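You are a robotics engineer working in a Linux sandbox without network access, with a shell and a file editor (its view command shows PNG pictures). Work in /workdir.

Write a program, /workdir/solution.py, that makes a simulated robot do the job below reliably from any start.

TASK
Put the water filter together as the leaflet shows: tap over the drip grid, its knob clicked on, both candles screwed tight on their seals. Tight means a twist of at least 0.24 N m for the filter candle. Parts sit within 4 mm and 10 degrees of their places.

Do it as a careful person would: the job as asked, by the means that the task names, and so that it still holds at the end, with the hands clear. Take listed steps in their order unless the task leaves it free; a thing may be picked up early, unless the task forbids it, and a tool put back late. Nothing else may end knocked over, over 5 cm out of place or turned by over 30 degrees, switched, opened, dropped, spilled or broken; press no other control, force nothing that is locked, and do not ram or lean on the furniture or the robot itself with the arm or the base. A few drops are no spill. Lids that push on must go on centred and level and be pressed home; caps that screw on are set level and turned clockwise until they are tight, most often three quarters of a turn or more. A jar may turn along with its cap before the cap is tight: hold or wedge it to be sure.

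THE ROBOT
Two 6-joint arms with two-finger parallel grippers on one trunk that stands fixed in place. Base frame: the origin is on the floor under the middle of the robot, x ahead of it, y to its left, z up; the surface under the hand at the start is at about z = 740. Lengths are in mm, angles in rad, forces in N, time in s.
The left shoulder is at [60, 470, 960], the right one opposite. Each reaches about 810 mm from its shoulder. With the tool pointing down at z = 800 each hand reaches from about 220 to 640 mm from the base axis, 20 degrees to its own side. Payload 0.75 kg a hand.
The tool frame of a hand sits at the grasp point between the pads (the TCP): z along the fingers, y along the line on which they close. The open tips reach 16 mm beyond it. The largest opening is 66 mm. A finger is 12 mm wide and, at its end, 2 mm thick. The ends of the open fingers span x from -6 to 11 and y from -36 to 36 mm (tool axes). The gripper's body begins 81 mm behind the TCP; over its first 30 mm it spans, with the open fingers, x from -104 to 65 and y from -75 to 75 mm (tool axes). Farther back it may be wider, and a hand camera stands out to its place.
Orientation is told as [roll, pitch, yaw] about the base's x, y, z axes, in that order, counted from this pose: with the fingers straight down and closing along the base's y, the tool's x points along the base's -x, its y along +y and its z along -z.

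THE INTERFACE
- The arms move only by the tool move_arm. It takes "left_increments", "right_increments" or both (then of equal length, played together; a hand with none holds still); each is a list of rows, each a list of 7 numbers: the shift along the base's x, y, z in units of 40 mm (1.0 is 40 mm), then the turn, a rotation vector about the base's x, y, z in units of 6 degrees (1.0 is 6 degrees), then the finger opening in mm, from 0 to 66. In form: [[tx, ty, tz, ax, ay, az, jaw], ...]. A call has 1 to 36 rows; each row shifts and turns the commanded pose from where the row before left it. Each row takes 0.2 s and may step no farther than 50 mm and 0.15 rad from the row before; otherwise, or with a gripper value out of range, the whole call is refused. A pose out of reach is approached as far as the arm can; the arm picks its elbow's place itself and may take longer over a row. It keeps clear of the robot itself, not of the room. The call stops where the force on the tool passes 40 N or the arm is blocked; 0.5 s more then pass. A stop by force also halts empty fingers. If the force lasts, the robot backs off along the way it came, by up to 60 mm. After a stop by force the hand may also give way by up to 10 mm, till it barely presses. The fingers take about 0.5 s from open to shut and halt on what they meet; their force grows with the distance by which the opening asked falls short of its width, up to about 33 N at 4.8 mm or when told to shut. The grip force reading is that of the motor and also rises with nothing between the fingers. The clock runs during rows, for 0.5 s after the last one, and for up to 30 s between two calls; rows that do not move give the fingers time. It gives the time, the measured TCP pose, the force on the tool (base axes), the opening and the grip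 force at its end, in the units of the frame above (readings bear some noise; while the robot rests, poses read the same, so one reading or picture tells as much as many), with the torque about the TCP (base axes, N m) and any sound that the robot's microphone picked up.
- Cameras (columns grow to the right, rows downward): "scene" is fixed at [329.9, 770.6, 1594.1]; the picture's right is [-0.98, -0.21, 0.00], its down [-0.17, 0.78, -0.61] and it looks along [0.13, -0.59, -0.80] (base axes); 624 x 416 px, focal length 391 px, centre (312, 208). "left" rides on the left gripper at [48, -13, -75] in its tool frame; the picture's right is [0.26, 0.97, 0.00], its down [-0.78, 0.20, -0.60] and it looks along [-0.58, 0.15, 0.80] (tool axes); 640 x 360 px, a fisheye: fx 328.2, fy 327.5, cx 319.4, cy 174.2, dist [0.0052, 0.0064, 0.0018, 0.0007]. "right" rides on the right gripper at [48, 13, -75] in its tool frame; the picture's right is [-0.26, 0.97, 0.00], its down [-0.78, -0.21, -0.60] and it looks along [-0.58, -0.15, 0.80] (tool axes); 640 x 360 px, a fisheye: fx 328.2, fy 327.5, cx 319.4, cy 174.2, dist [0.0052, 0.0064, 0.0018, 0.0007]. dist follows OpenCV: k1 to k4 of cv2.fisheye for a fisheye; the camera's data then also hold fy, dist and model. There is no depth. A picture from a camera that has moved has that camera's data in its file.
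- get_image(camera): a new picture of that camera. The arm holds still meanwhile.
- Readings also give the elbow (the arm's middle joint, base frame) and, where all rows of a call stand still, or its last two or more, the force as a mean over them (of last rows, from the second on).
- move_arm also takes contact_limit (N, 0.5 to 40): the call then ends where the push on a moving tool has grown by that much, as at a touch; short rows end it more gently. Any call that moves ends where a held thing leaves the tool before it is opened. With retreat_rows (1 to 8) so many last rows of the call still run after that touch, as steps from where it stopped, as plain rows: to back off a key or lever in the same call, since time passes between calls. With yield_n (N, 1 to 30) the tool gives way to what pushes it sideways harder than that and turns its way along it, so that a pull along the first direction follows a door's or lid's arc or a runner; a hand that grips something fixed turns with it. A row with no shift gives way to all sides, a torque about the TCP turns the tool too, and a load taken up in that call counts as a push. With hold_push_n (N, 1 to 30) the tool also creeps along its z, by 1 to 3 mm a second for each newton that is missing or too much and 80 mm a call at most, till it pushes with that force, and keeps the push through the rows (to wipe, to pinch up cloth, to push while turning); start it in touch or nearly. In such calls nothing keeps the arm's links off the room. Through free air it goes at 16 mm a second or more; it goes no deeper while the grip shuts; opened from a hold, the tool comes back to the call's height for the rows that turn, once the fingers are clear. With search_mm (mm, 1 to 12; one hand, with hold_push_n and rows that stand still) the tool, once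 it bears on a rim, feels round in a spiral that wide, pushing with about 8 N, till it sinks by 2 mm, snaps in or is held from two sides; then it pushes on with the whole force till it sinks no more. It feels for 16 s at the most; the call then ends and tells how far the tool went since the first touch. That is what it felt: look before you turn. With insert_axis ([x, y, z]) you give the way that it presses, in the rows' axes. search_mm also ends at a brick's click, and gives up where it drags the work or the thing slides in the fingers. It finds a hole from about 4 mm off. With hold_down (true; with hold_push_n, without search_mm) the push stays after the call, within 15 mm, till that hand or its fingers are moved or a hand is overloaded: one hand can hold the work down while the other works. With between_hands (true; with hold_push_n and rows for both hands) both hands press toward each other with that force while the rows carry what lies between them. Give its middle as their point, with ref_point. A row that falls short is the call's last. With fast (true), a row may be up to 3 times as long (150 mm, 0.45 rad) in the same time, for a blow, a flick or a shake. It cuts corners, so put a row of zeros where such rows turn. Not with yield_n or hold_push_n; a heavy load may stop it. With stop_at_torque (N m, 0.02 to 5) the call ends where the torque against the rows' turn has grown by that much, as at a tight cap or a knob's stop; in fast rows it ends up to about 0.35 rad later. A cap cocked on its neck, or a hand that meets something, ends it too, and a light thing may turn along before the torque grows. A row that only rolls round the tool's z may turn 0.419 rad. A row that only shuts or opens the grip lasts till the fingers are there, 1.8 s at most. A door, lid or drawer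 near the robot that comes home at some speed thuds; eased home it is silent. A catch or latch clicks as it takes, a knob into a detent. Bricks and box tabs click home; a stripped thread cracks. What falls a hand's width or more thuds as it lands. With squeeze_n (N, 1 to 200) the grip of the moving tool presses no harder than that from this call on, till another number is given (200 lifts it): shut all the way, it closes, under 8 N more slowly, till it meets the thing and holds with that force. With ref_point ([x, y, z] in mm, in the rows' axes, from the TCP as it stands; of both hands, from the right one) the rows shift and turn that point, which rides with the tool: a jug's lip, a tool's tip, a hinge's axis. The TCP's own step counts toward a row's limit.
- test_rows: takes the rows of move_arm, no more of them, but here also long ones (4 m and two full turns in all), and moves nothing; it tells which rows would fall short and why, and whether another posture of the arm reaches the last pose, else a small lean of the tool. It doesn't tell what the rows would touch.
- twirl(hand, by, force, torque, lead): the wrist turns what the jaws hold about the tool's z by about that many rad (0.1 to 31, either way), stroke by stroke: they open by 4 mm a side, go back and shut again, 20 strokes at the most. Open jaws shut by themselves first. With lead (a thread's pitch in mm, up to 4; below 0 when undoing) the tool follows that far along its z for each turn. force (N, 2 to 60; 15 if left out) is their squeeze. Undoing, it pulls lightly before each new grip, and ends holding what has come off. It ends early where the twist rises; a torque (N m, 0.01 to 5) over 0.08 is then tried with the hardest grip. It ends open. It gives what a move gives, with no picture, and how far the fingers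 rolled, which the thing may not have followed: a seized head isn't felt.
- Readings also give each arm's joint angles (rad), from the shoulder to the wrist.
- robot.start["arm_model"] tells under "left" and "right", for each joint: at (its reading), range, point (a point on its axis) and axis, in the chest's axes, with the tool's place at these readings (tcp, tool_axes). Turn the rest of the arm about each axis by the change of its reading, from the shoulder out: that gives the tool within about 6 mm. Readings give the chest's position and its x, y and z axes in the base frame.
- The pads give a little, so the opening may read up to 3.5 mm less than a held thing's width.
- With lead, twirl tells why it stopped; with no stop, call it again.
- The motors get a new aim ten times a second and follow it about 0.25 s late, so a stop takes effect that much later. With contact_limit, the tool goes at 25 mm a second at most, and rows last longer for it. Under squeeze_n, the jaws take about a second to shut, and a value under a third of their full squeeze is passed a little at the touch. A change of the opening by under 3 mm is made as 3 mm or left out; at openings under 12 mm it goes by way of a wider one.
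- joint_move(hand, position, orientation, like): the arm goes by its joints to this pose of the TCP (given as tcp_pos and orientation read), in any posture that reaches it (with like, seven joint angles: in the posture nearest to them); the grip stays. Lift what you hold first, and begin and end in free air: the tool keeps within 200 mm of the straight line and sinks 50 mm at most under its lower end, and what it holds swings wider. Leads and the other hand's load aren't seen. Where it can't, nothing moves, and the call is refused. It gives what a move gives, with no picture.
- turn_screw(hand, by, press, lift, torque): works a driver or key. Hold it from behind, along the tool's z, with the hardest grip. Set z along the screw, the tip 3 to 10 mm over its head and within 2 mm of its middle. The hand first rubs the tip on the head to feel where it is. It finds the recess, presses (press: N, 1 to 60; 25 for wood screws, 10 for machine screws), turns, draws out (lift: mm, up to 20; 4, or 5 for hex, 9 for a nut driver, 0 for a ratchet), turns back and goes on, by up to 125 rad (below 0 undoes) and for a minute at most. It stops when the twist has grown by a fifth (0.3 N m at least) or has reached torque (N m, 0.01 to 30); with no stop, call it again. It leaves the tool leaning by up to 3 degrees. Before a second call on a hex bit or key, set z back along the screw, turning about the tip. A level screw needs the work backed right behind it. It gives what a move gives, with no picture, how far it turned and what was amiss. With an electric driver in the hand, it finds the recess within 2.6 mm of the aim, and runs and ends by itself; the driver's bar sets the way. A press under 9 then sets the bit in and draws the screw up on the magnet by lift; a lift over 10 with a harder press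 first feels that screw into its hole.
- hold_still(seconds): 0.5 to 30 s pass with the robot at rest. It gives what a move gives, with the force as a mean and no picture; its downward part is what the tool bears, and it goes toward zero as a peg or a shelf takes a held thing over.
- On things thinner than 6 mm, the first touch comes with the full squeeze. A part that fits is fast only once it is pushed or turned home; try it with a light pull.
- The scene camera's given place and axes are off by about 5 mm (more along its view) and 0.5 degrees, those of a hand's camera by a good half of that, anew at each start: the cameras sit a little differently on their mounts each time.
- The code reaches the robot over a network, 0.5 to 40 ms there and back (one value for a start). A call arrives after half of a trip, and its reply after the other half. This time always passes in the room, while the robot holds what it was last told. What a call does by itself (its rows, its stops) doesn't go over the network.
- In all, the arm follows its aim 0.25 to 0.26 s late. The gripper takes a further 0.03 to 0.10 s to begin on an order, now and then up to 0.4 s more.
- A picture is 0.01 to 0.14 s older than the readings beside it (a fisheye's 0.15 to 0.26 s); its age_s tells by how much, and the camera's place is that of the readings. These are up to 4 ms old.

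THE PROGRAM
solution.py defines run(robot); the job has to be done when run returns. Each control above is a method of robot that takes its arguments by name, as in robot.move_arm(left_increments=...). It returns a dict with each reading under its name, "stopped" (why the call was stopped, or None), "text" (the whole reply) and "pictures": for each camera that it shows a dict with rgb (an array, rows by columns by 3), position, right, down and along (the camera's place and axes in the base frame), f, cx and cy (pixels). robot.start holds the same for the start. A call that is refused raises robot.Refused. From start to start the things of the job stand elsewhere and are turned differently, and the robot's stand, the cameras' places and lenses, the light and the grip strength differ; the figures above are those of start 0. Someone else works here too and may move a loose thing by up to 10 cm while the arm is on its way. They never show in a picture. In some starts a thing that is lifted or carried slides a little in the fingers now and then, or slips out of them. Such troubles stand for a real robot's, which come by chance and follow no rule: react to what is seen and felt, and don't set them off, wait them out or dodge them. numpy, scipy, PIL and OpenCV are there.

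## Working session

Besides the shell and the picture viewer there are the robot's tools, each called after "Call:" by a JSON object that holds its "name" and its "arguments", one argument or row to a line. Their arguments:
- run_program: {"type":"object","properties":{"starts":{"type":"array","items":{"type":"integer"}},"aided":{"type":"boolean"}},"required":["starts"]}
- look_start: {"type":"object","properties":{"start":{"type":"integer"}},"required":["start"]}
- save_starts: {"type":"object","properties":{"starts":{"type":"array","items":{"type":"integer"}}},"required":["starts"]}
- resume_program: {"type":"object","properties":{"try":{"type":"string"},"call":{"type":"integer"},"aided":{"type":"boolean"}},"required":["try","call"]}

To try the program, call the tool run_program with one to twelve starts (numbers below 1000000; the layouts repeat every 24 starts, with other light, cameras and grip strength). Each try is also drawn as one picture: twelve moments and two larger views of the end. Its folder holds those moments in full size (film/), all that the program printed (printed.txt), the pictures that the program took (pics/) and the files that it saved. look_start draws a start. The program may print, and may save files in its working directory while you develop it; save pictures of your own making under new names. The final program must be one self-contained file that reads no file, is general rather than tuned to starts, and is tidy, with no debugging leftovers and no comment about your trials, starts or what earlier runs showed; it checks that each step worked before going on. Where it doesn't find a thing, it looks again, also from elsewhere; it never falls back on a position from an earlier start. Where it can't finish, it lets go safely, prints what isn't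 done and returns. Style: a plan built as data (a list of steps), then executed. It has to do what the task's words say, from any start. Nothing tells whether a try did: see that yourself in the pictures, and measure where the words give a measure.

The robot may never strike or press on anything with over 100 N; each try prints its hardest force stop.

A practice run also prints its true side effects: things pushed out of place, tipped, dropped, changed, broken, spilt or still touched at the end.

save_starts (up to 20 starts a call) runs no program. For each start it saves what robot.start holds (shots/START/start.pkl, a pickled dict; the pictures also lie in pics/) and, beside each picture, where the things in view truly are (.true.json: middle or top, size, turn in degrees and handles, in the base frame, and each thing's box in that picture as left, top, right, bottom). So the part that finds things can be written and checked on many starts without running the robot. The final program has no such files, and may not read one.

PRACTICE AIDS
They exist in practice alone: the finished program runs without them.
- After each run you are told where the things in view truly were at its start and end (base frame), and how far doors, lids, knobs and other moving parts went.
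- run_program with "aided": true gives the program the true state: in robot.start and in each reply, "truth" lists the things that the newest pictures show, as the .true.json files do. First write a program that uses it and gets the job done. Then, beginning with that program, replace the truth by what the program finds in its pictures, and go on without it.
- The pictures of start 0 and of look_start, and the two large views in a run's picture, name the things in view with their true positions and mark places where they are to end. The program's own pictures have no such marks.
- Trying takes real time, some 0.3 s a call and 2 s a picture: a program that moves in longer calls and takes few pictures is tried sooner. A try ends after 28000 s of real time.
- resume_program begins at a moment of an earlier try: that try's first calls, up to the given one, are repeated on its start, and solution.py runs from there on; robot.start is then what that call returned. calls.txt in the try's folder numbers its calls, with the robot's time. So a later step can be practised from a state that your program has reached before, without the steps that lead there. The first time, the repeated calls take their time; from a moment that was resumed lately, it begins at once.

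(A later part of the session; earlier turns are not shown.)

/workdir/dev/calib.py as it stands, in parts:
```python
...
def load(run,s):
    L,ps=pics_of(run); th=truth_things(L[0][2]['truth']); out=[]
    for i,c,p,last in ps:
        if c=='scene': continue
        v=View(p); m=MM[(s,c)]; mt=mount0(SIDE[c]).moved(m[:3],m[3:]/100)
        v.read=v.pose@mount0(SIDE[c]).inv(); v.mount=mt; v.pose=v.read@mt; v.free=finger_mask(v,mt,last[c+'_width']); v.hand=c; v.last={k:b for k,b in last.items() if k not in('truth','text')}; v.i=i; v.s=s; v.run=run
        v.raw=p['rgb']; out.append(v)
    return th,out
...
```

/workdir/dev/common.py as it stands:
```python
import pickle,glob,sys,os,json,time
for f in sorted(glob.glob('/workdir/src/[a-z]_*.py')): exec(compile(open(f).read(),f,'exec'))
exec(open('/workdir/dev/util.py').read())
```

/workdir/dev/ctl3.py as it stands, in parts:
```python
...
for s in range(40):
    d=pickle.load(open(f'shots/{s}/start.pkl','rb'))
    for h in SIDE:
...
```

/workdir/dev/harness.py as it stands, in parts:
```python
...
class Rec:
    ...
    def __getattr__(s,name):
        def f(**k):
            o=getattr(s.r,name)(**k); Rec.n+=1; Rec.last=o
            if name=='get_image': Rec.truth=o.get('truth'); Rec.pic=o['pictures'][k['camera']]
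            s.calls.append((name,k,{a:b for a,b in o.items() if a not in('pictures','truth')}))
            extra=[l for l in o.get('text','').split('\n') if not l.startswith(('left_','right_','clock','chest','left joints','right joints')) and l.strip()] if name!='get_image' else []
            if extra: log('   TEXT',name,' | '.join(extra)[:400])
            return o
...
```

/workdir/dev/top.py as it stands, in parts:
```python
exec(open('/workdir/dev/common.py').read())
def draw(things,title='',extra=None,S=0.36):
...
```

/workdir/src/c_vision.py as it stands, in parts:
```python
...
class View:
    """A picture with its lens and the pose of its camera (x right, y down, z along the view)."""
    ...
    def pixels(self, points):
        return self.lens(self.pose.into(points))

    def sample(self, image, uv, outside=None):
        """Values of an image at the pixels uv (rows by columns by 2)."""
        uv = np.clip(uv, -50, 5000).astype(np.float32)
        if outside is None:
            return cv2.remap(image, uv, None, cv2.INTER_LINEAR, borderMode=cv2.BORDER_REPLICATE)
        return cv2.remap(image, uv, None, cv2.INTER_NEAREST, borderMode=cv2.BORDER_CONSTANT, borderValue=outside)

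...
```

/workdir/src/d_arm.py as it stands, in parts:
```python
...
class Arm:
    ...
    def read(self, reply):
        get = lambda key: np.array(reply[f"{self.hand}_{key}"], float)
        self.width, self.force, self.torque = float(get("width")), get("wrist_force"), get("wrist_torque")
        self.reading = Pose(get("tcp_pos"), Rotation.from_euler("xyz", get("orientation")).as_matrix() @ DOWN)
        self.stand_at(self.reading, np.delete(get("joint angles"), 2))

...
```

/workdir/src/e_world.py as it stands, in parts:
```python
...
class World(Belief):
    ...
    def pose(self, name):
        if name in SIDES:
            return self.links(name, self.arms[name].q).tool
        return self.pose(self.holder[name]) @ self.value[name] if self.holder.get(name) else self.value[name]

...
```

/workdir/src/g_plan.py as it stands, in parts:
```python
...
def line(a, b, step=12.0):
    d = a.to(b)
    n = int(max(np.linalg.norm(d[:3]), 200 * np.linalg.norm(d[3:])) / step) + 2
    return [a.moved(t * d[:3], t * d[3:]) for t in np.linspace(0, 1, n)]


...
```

View /workdir/dev/m.png

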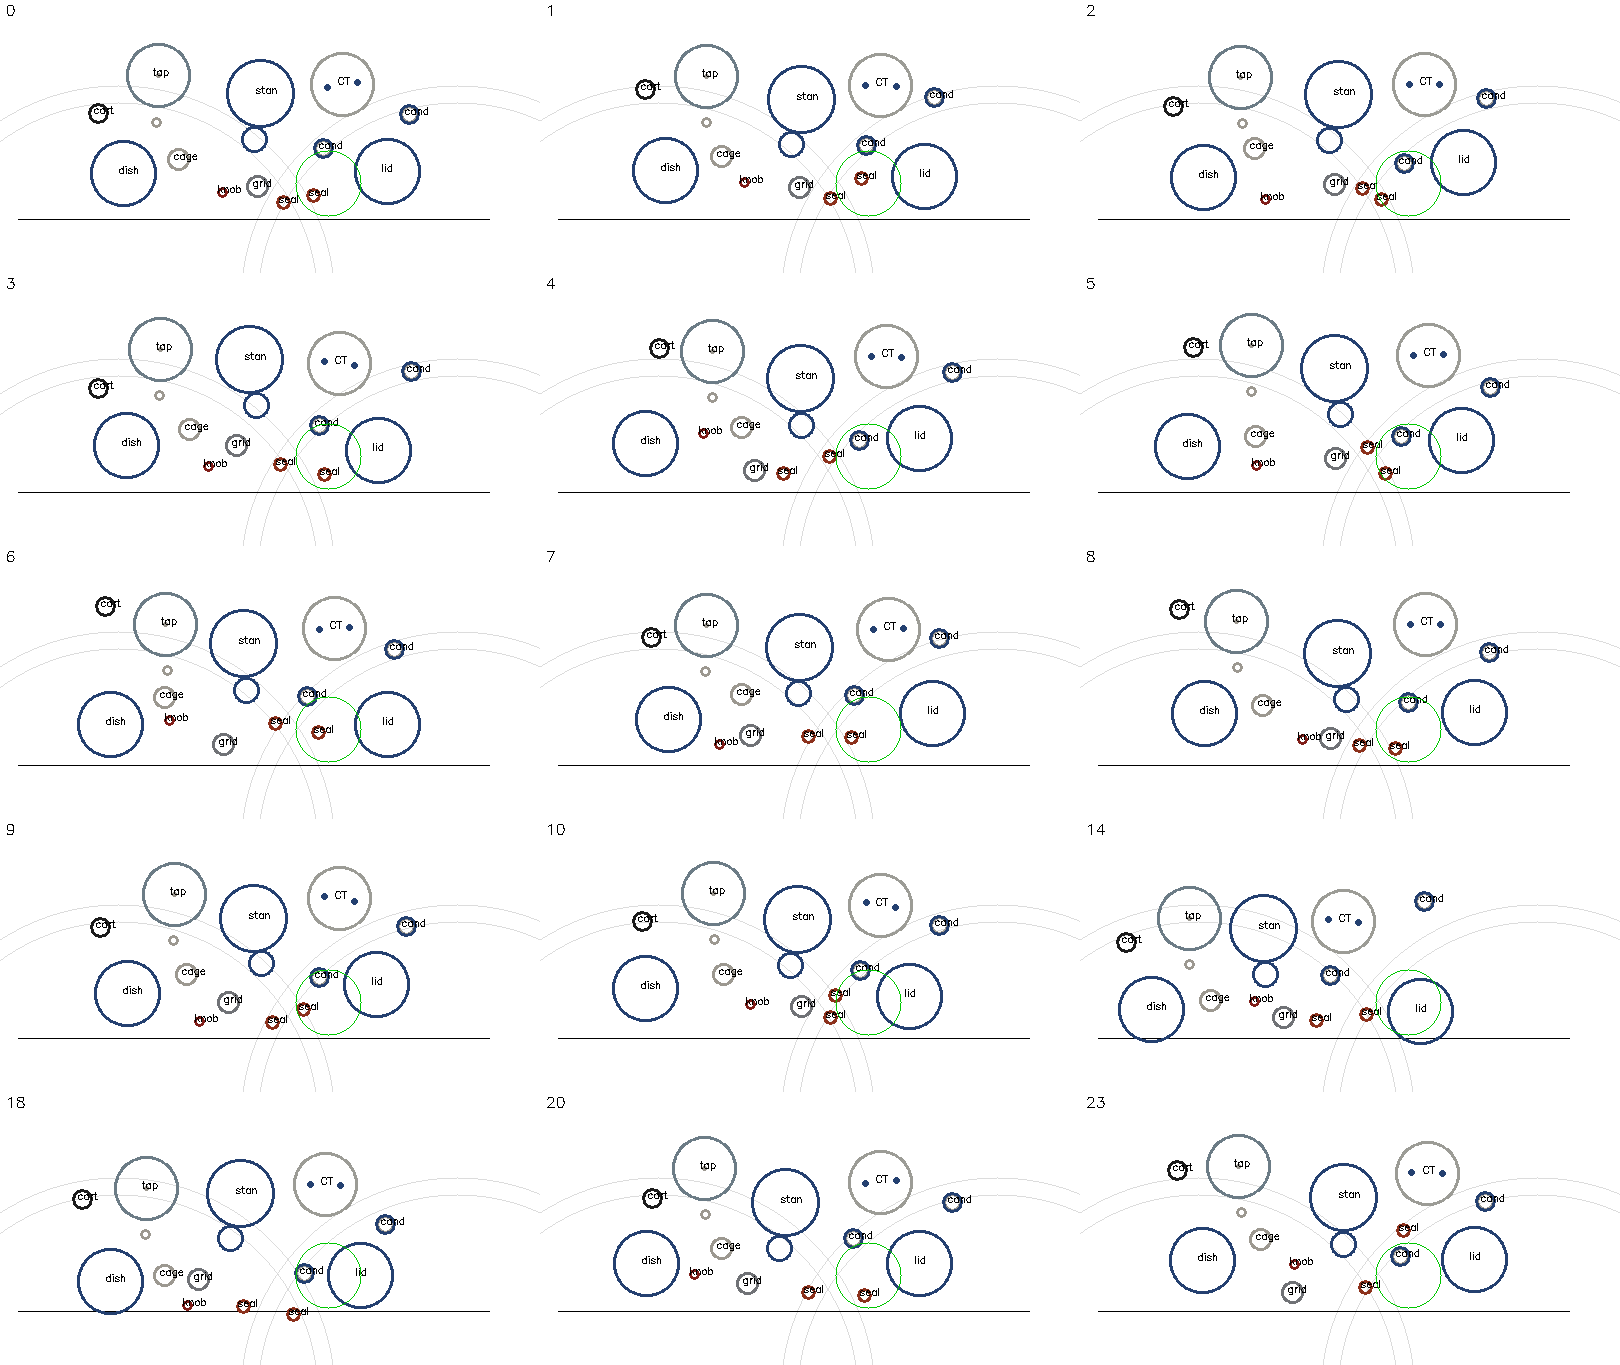

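View /workdir/runs/009_start0/film.png

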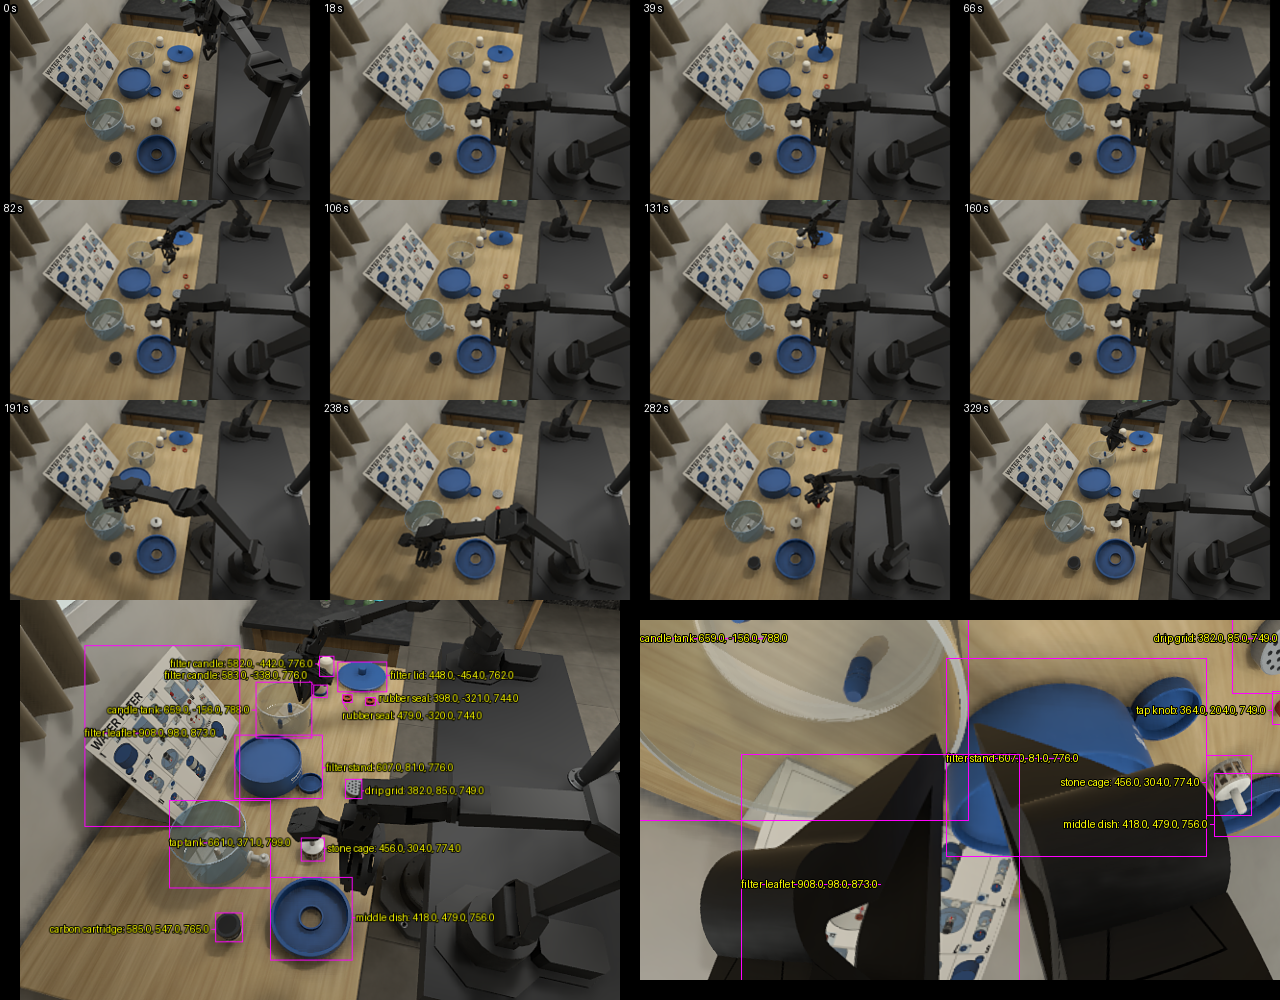

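```bash
cd /workdir && head -c 1500 runs/009_start0/calls.txt; echo; tail -n 3 runs/009_start0/calls.txt | cut -c1-300; cat runs/009_start0/printed.txt | head; ls runs/004_start0/pics runs/005_start0/pics runs/006_start0/pics | grep png | tr '\n' ' '; cat dev/e2.py dev/e3.py dev/e5.py | head -80
```

```text
1 1.8 s joint_move
2 3.8 s joint_move
3 3.8 s get_image
4 7.8 s move_arm
5 7.8 s get_image
6 12.7 s move_arm
7 12.7 s get_image
8 17.1 s move_arm
9 17.8 s joint_move
10 21.0 s move_arm
11 21.1 s get_image
12 26.1 s move_arm
13 26.2 s get_image
14 32.0 s move_arm
15 32.8 s joint_move
16 36.9 s move_arm
17 36.9 s get_image
18 39.4 s move_arm
19 41.0 s move_arm
20 42.4 s move_arm
21 42.4 s get_image
22 44.1 s move_arm
23 45.5 s move_arm
24 46.9 s move_arm
25 48.2 s move_arm
26 50.4 s move_arm
27 51.8 s move_arm
28 53.3 s move_arm
29 53.4 s get_image
30 55.7 s move_arm
31 55.8 s get_image
32 59.5 s move_arm
33 61.7 s move_arm
34 63.2 s move_arm
35 65.6 s move_arm
36 65.7 s get_image
37 65.9 s get_image
38 70.7 s move_arm
39 70.7 s get_image
40 73.6 s move_arm
41 74.9 s move_arm
42 76.5 s move_arm
43 77.9 s move_arm
44 79.2 s move_arm
45 79.3 s get_image
46 81.1 s move_arm
47 82.4 s move_arm
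48 84.6 s move_arm
49 86.0 s move_arm
50 87.5 s move_arm
51 87.5 s get_image
52 90.1 s move_arm
53 90.2 s get_image
54 98.8 s move_arm
55 99.6 s move_arm
56 101.7 s move_arm
57 103.3 s move_arm
58 105.7 s move_arm
59 105.7 s get_image
60 106.0 s get_image
61 113.0 s move_arm
62 113.0 s get_image
63 115.6 s move_arm
64 115.7 s get_image
65 117.9 s move_arm
66 119.2 s move_arm
67 122.4 s move_arm
68 122.5 s get_image
69 125.1 s move_arm
70 125.2 s get_image
71 130.5 s move_arm
72 132.8 s move_arm
73 134.4 s move_arm
74 136.7 s move_arm
75 136.8 s get_image
76 137.3 s get_image
77 141.7 s move_ar
196 328.0 s move_arm
197 328.1 s get_image
198 328.6 s get_image
000_left.png 000_right.png 000_scene.png 003_left.png 006_left.png 008_left.png 000_left.png 000_right.png 000_scene.png 006_left.png 012_left.png 017_left.png 023_left.png 029_left.png 035_left.png 041_left.png 044_left.png 050_left.png 056_left.png 062_left.png 065_left.png 071_left.png 074_left.png 080_left.png 086_left.png 092_left.png 095_left.png 101_left.png 109_right.png 114_right.png 120_right.png 126_right.png 131_right.png 137_right.png 143_right.png 149_right.png 154_right.png 158_right.png 000_left.png 000_right.png 000_scene.png def run(robot):
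    r=Rec(robot)
    tr={}
    for t in robot.start['truth']: tr.setdefault(t['name'],[]).append(np.array(t['centre']))
    def shot(h,T,dist,zmin,tag,**k):
        p,R=look_pose(h,T,dist,zmin,**k)
        a,b=r.pose(h)
        top=max(a[2],p[2],930)
        if np.linalg.norm((a-p)[:2])>60 and min(a[2],p[2])<920:
            if a[2]<920: r.go(h,[a[0],a[1],930],b)
            r.go(h,[p[0],p[1],max(p[2],930)],R)
        r.go(h,p,R); r.call('hold_still',seconds=0.5); r.call('get_image',camera=h); print('PIC',len(r.log)-1,tag)
    r.go('right',[300,-450,1050],rotm([0,0,0]))
    shot('left',[900,230,900],200,900,'leafL',pref_tilt=0.4)
    shot('left',[900,110,900],200,900,'leafM',pref_tilt=0.4)
    for n,d,z in [('tap tank',200,900),('carbon cartridge',130,820),('middle dish',200,820),('stone cage',130,830),('tap knob',110,780),('drip grid',120,790),('filter stand',220,860)]:
        shot('left',tr[n][0],d,z,n)
        shot('left',tr[n][0],d+30,z,n+' side',pref_tilt=0.55 if n in('carbon cartridge','stone cage','tap tank','filter stand') else -0.3)
    shot('left',tr['tap tank'][0]+[-125,0,-10],120,830,'tap')
    shot('left',tr['tap tank'][0]+[-125,0,-10],140,830,'tap side',pref_tilt=0.5)
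    shot('left',tr['filter stand'][0]+[-95,15,-20],140,830,'tray')
    r.go('left',[350,300,1000],rotm([0,0,0]))
    r.go('left',[300,450,1050],rotm([0,0,0]))
    shot('right',[900,-50,900],200,900,'leafR',pref_tilt=0.4)
    shot('right',[900,30,900],200,900,'leafR2',pref_tilt=0.4)
    for n,i,d,z in [('candle tank',0,200,880),('filter candle',0,140,840),('filter lid',0,200,820),('rubber seal',1,110,780)]:
        shot('right',tr[n][i],d,z,n)
        shot('right',tr[n][i],d+30,z,n+' side',pref_tilt=0.55 if n in('candle tank','filter candle','filter lid') else -0.3)
    r.save()
def run(robot):
    r=Rec(robot)
    h='left'
    def mv(d,n=1,jaw=66,w=(0,0,0),**k):
        return r.call('move_arm',left_increments=[[d[0]/40/n,d[1]/40/n,d[2]/40/n,w[0]/6/n,w[1]/6/n,w[2]/6/n,jaw]]*n,**k)
    mv([0,0,0]); mv([150,150,-100],6); mv([0,0,0],5); mv([0,0,0],10); r.call('hold_still',seconds=3)
    for i in range(6): mv([0,0,-2])
    for i in range(16): mv([0,0,2])
    for i in range(4): mv([0,0,-10])
    for i in range(6): mv([2,0,0])
    for i in range(8): mv([-2,0,0])
    for i in range(6): mv([0,2,0])
    for i in range(8): mv([0,-2,0])
    for i in range(4): mv([0,0,0],w=(0,0,1))
    for i in range(4): mv([0,0,0],w=(0,0,-1))
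    mv([0,0,-30],3,contact_limit=10); mv([0,0,0],3); mv([0,0,30],3,contact_limit=10); mv([0,0,0],3)
    mv([0,0,-30],3,contact_limit=3); mv([0,0,0],3); mv([0,0,30],3,contact_limit=3); mv([0,0,0],3)
    mv([0,0,-30],3); mv([0,0,0],3)
    r.call('joint_move',hand='left',position=[450,250,950],orientation=[0,0,0]); mv([0,0,0],3); mv([0,0,-10],3); mv([0,0,10],3)
    r.save()
def run(robot):
    r=Rec(robot); A={h:Arm(r,h) for h in SIDE}
    T={t['name']:t for t in robot.start['truth']}
    t=T['filter stand']; y=np.radians(t['yaw']); u=np.array([np.sin(y),-np.cos(y),0]); b=np.array(t['centre'])-34*u; b[2]=740
    A['right'].go([300,-450,1050],rotm([0,0,0]))
    a=A['left']; g=b+u*(128+33)
    R=rz(np.arctan2(u[1],u[0])+np.pi/2)@R0
    a.jaw=30
    a.go(g+[0,0,120],R); r.call('get_image',camera='left')
    a.go(g+[0,-3,45],R); r.call('get_image',camera='left')
    a.go(g+[0,-3,22],R,step=8); r.call('get_image',camera='left')
    a.jaw=0; o=a.send([a.cmd]*4); print(o['left_width'],o['left_finger_force'],o['left_wrist_force'])
    for i in range(1,7):
        o=a.go(g+[-25*i,-3-10*i,24],R,step=10); print(o['left_width'],o['left_finger_force'],o['left_wrist_force'],o['left_wrist_torque'])
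    r.call('get_image',camera='left'); r.call('get_image',camera='scene')
    a.jaw=30; a.send([a.cmd]*3); a.go(r.pose('left')[0]+[0,0,150],R)
    r.save()
```

```bash
cd /workdir && python3 -c "
import cv2,numpy as np
a=[cv2.imread('runs/005_start0/pics/'+n) for n in ('012_left.png','006_left.png','109_right.png','114_right.png')]
a=[cv2.resize(x,None,fx=1.5,fy=1.5,interpolation=cv2.INTER_CUBIC) for x in a]
cv2.imwrite('dev/m.png',np.vstack([np.hstack(a[:2]),np.hstack(a[2:])]))"
```

```text
(no output)
```

View /workdir/dev/m.png

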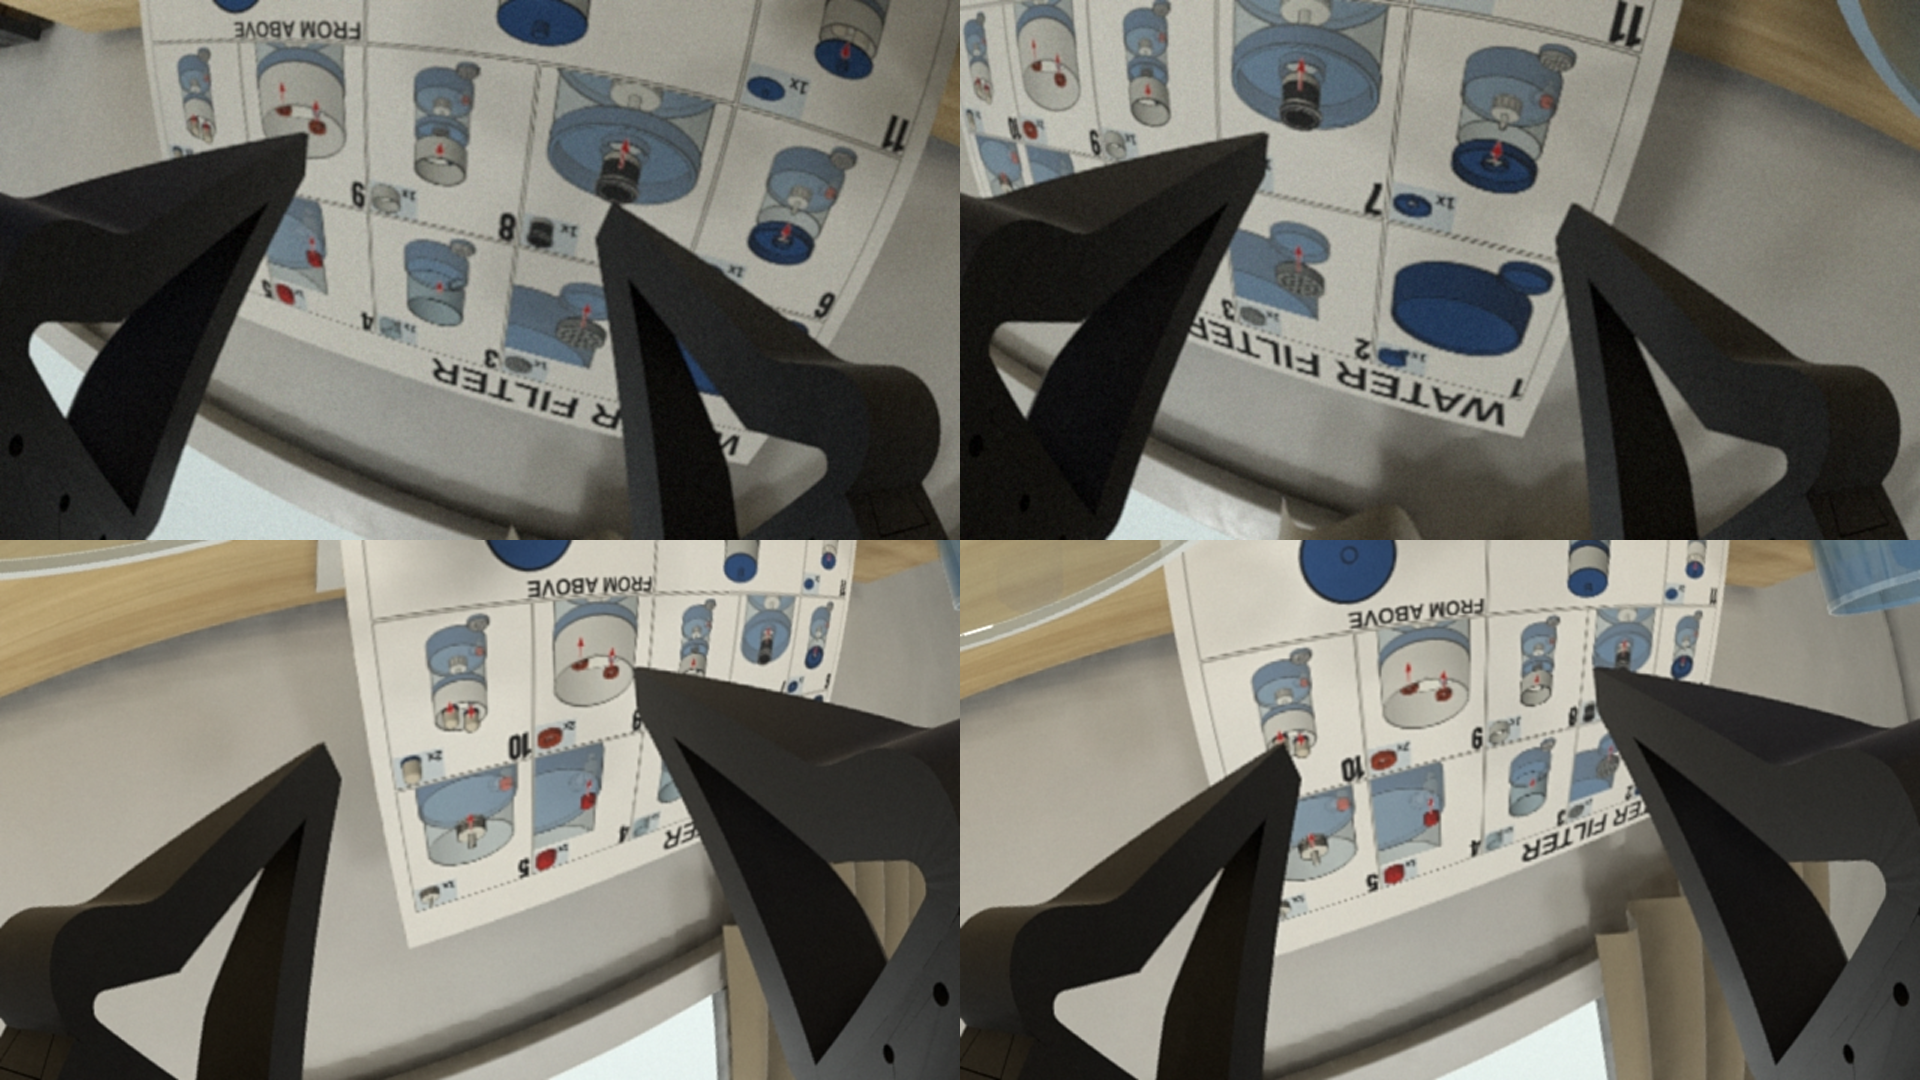

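```bash
cd /workdir && cat > dev/rect.py <<'E'
exec(open('dev/common.py').read())
ims=[]
for s in [0,1,2,3,5,7,9,14,18,20,38,23]:
    d=pickle.load(open(f'shots/{s}/start.pkl','rb')); v=View(d['pictures']['scene'])
    k=3.6; X,Y=np.meshgrid(np.arange(1000,150,-k),np.arange(1000,-850,-k),indexing='ij')
    im=np.clip(v.sample(v.rgb,v.pixels(np.dstack([X,Y,740+0*X])),0)[:,:,::-1]*1.2,0,255).astype(np.uint8).copy()
    px=lambda p:(int((1000-p[1])/k),int((1000-p[0])/k))
    cv2.circle(im,px((390,-110)),int(95/k),(0,0,255),1)
    cv2.line(im,px((290,900)),px((290,-850)),(255,255,0),1); cv2.line(im,px((290,-550)),px((900,-550)),(255,255,0),1)
    cv2.putText(im,f'{s} {np.round(v.pose.p).astype(int)}',(5,18),0,0.6,(0,255,255),2); ims.append(im)
cv2.imwrite('dev/m.png',cv2.vconcat([cv2.hconcat(ims[i:i+3]) for i in range(0,12,3)]))
E
OMP_NUM_THREADS=1 python3 dev/rect.py
```

```text
(no output)
```

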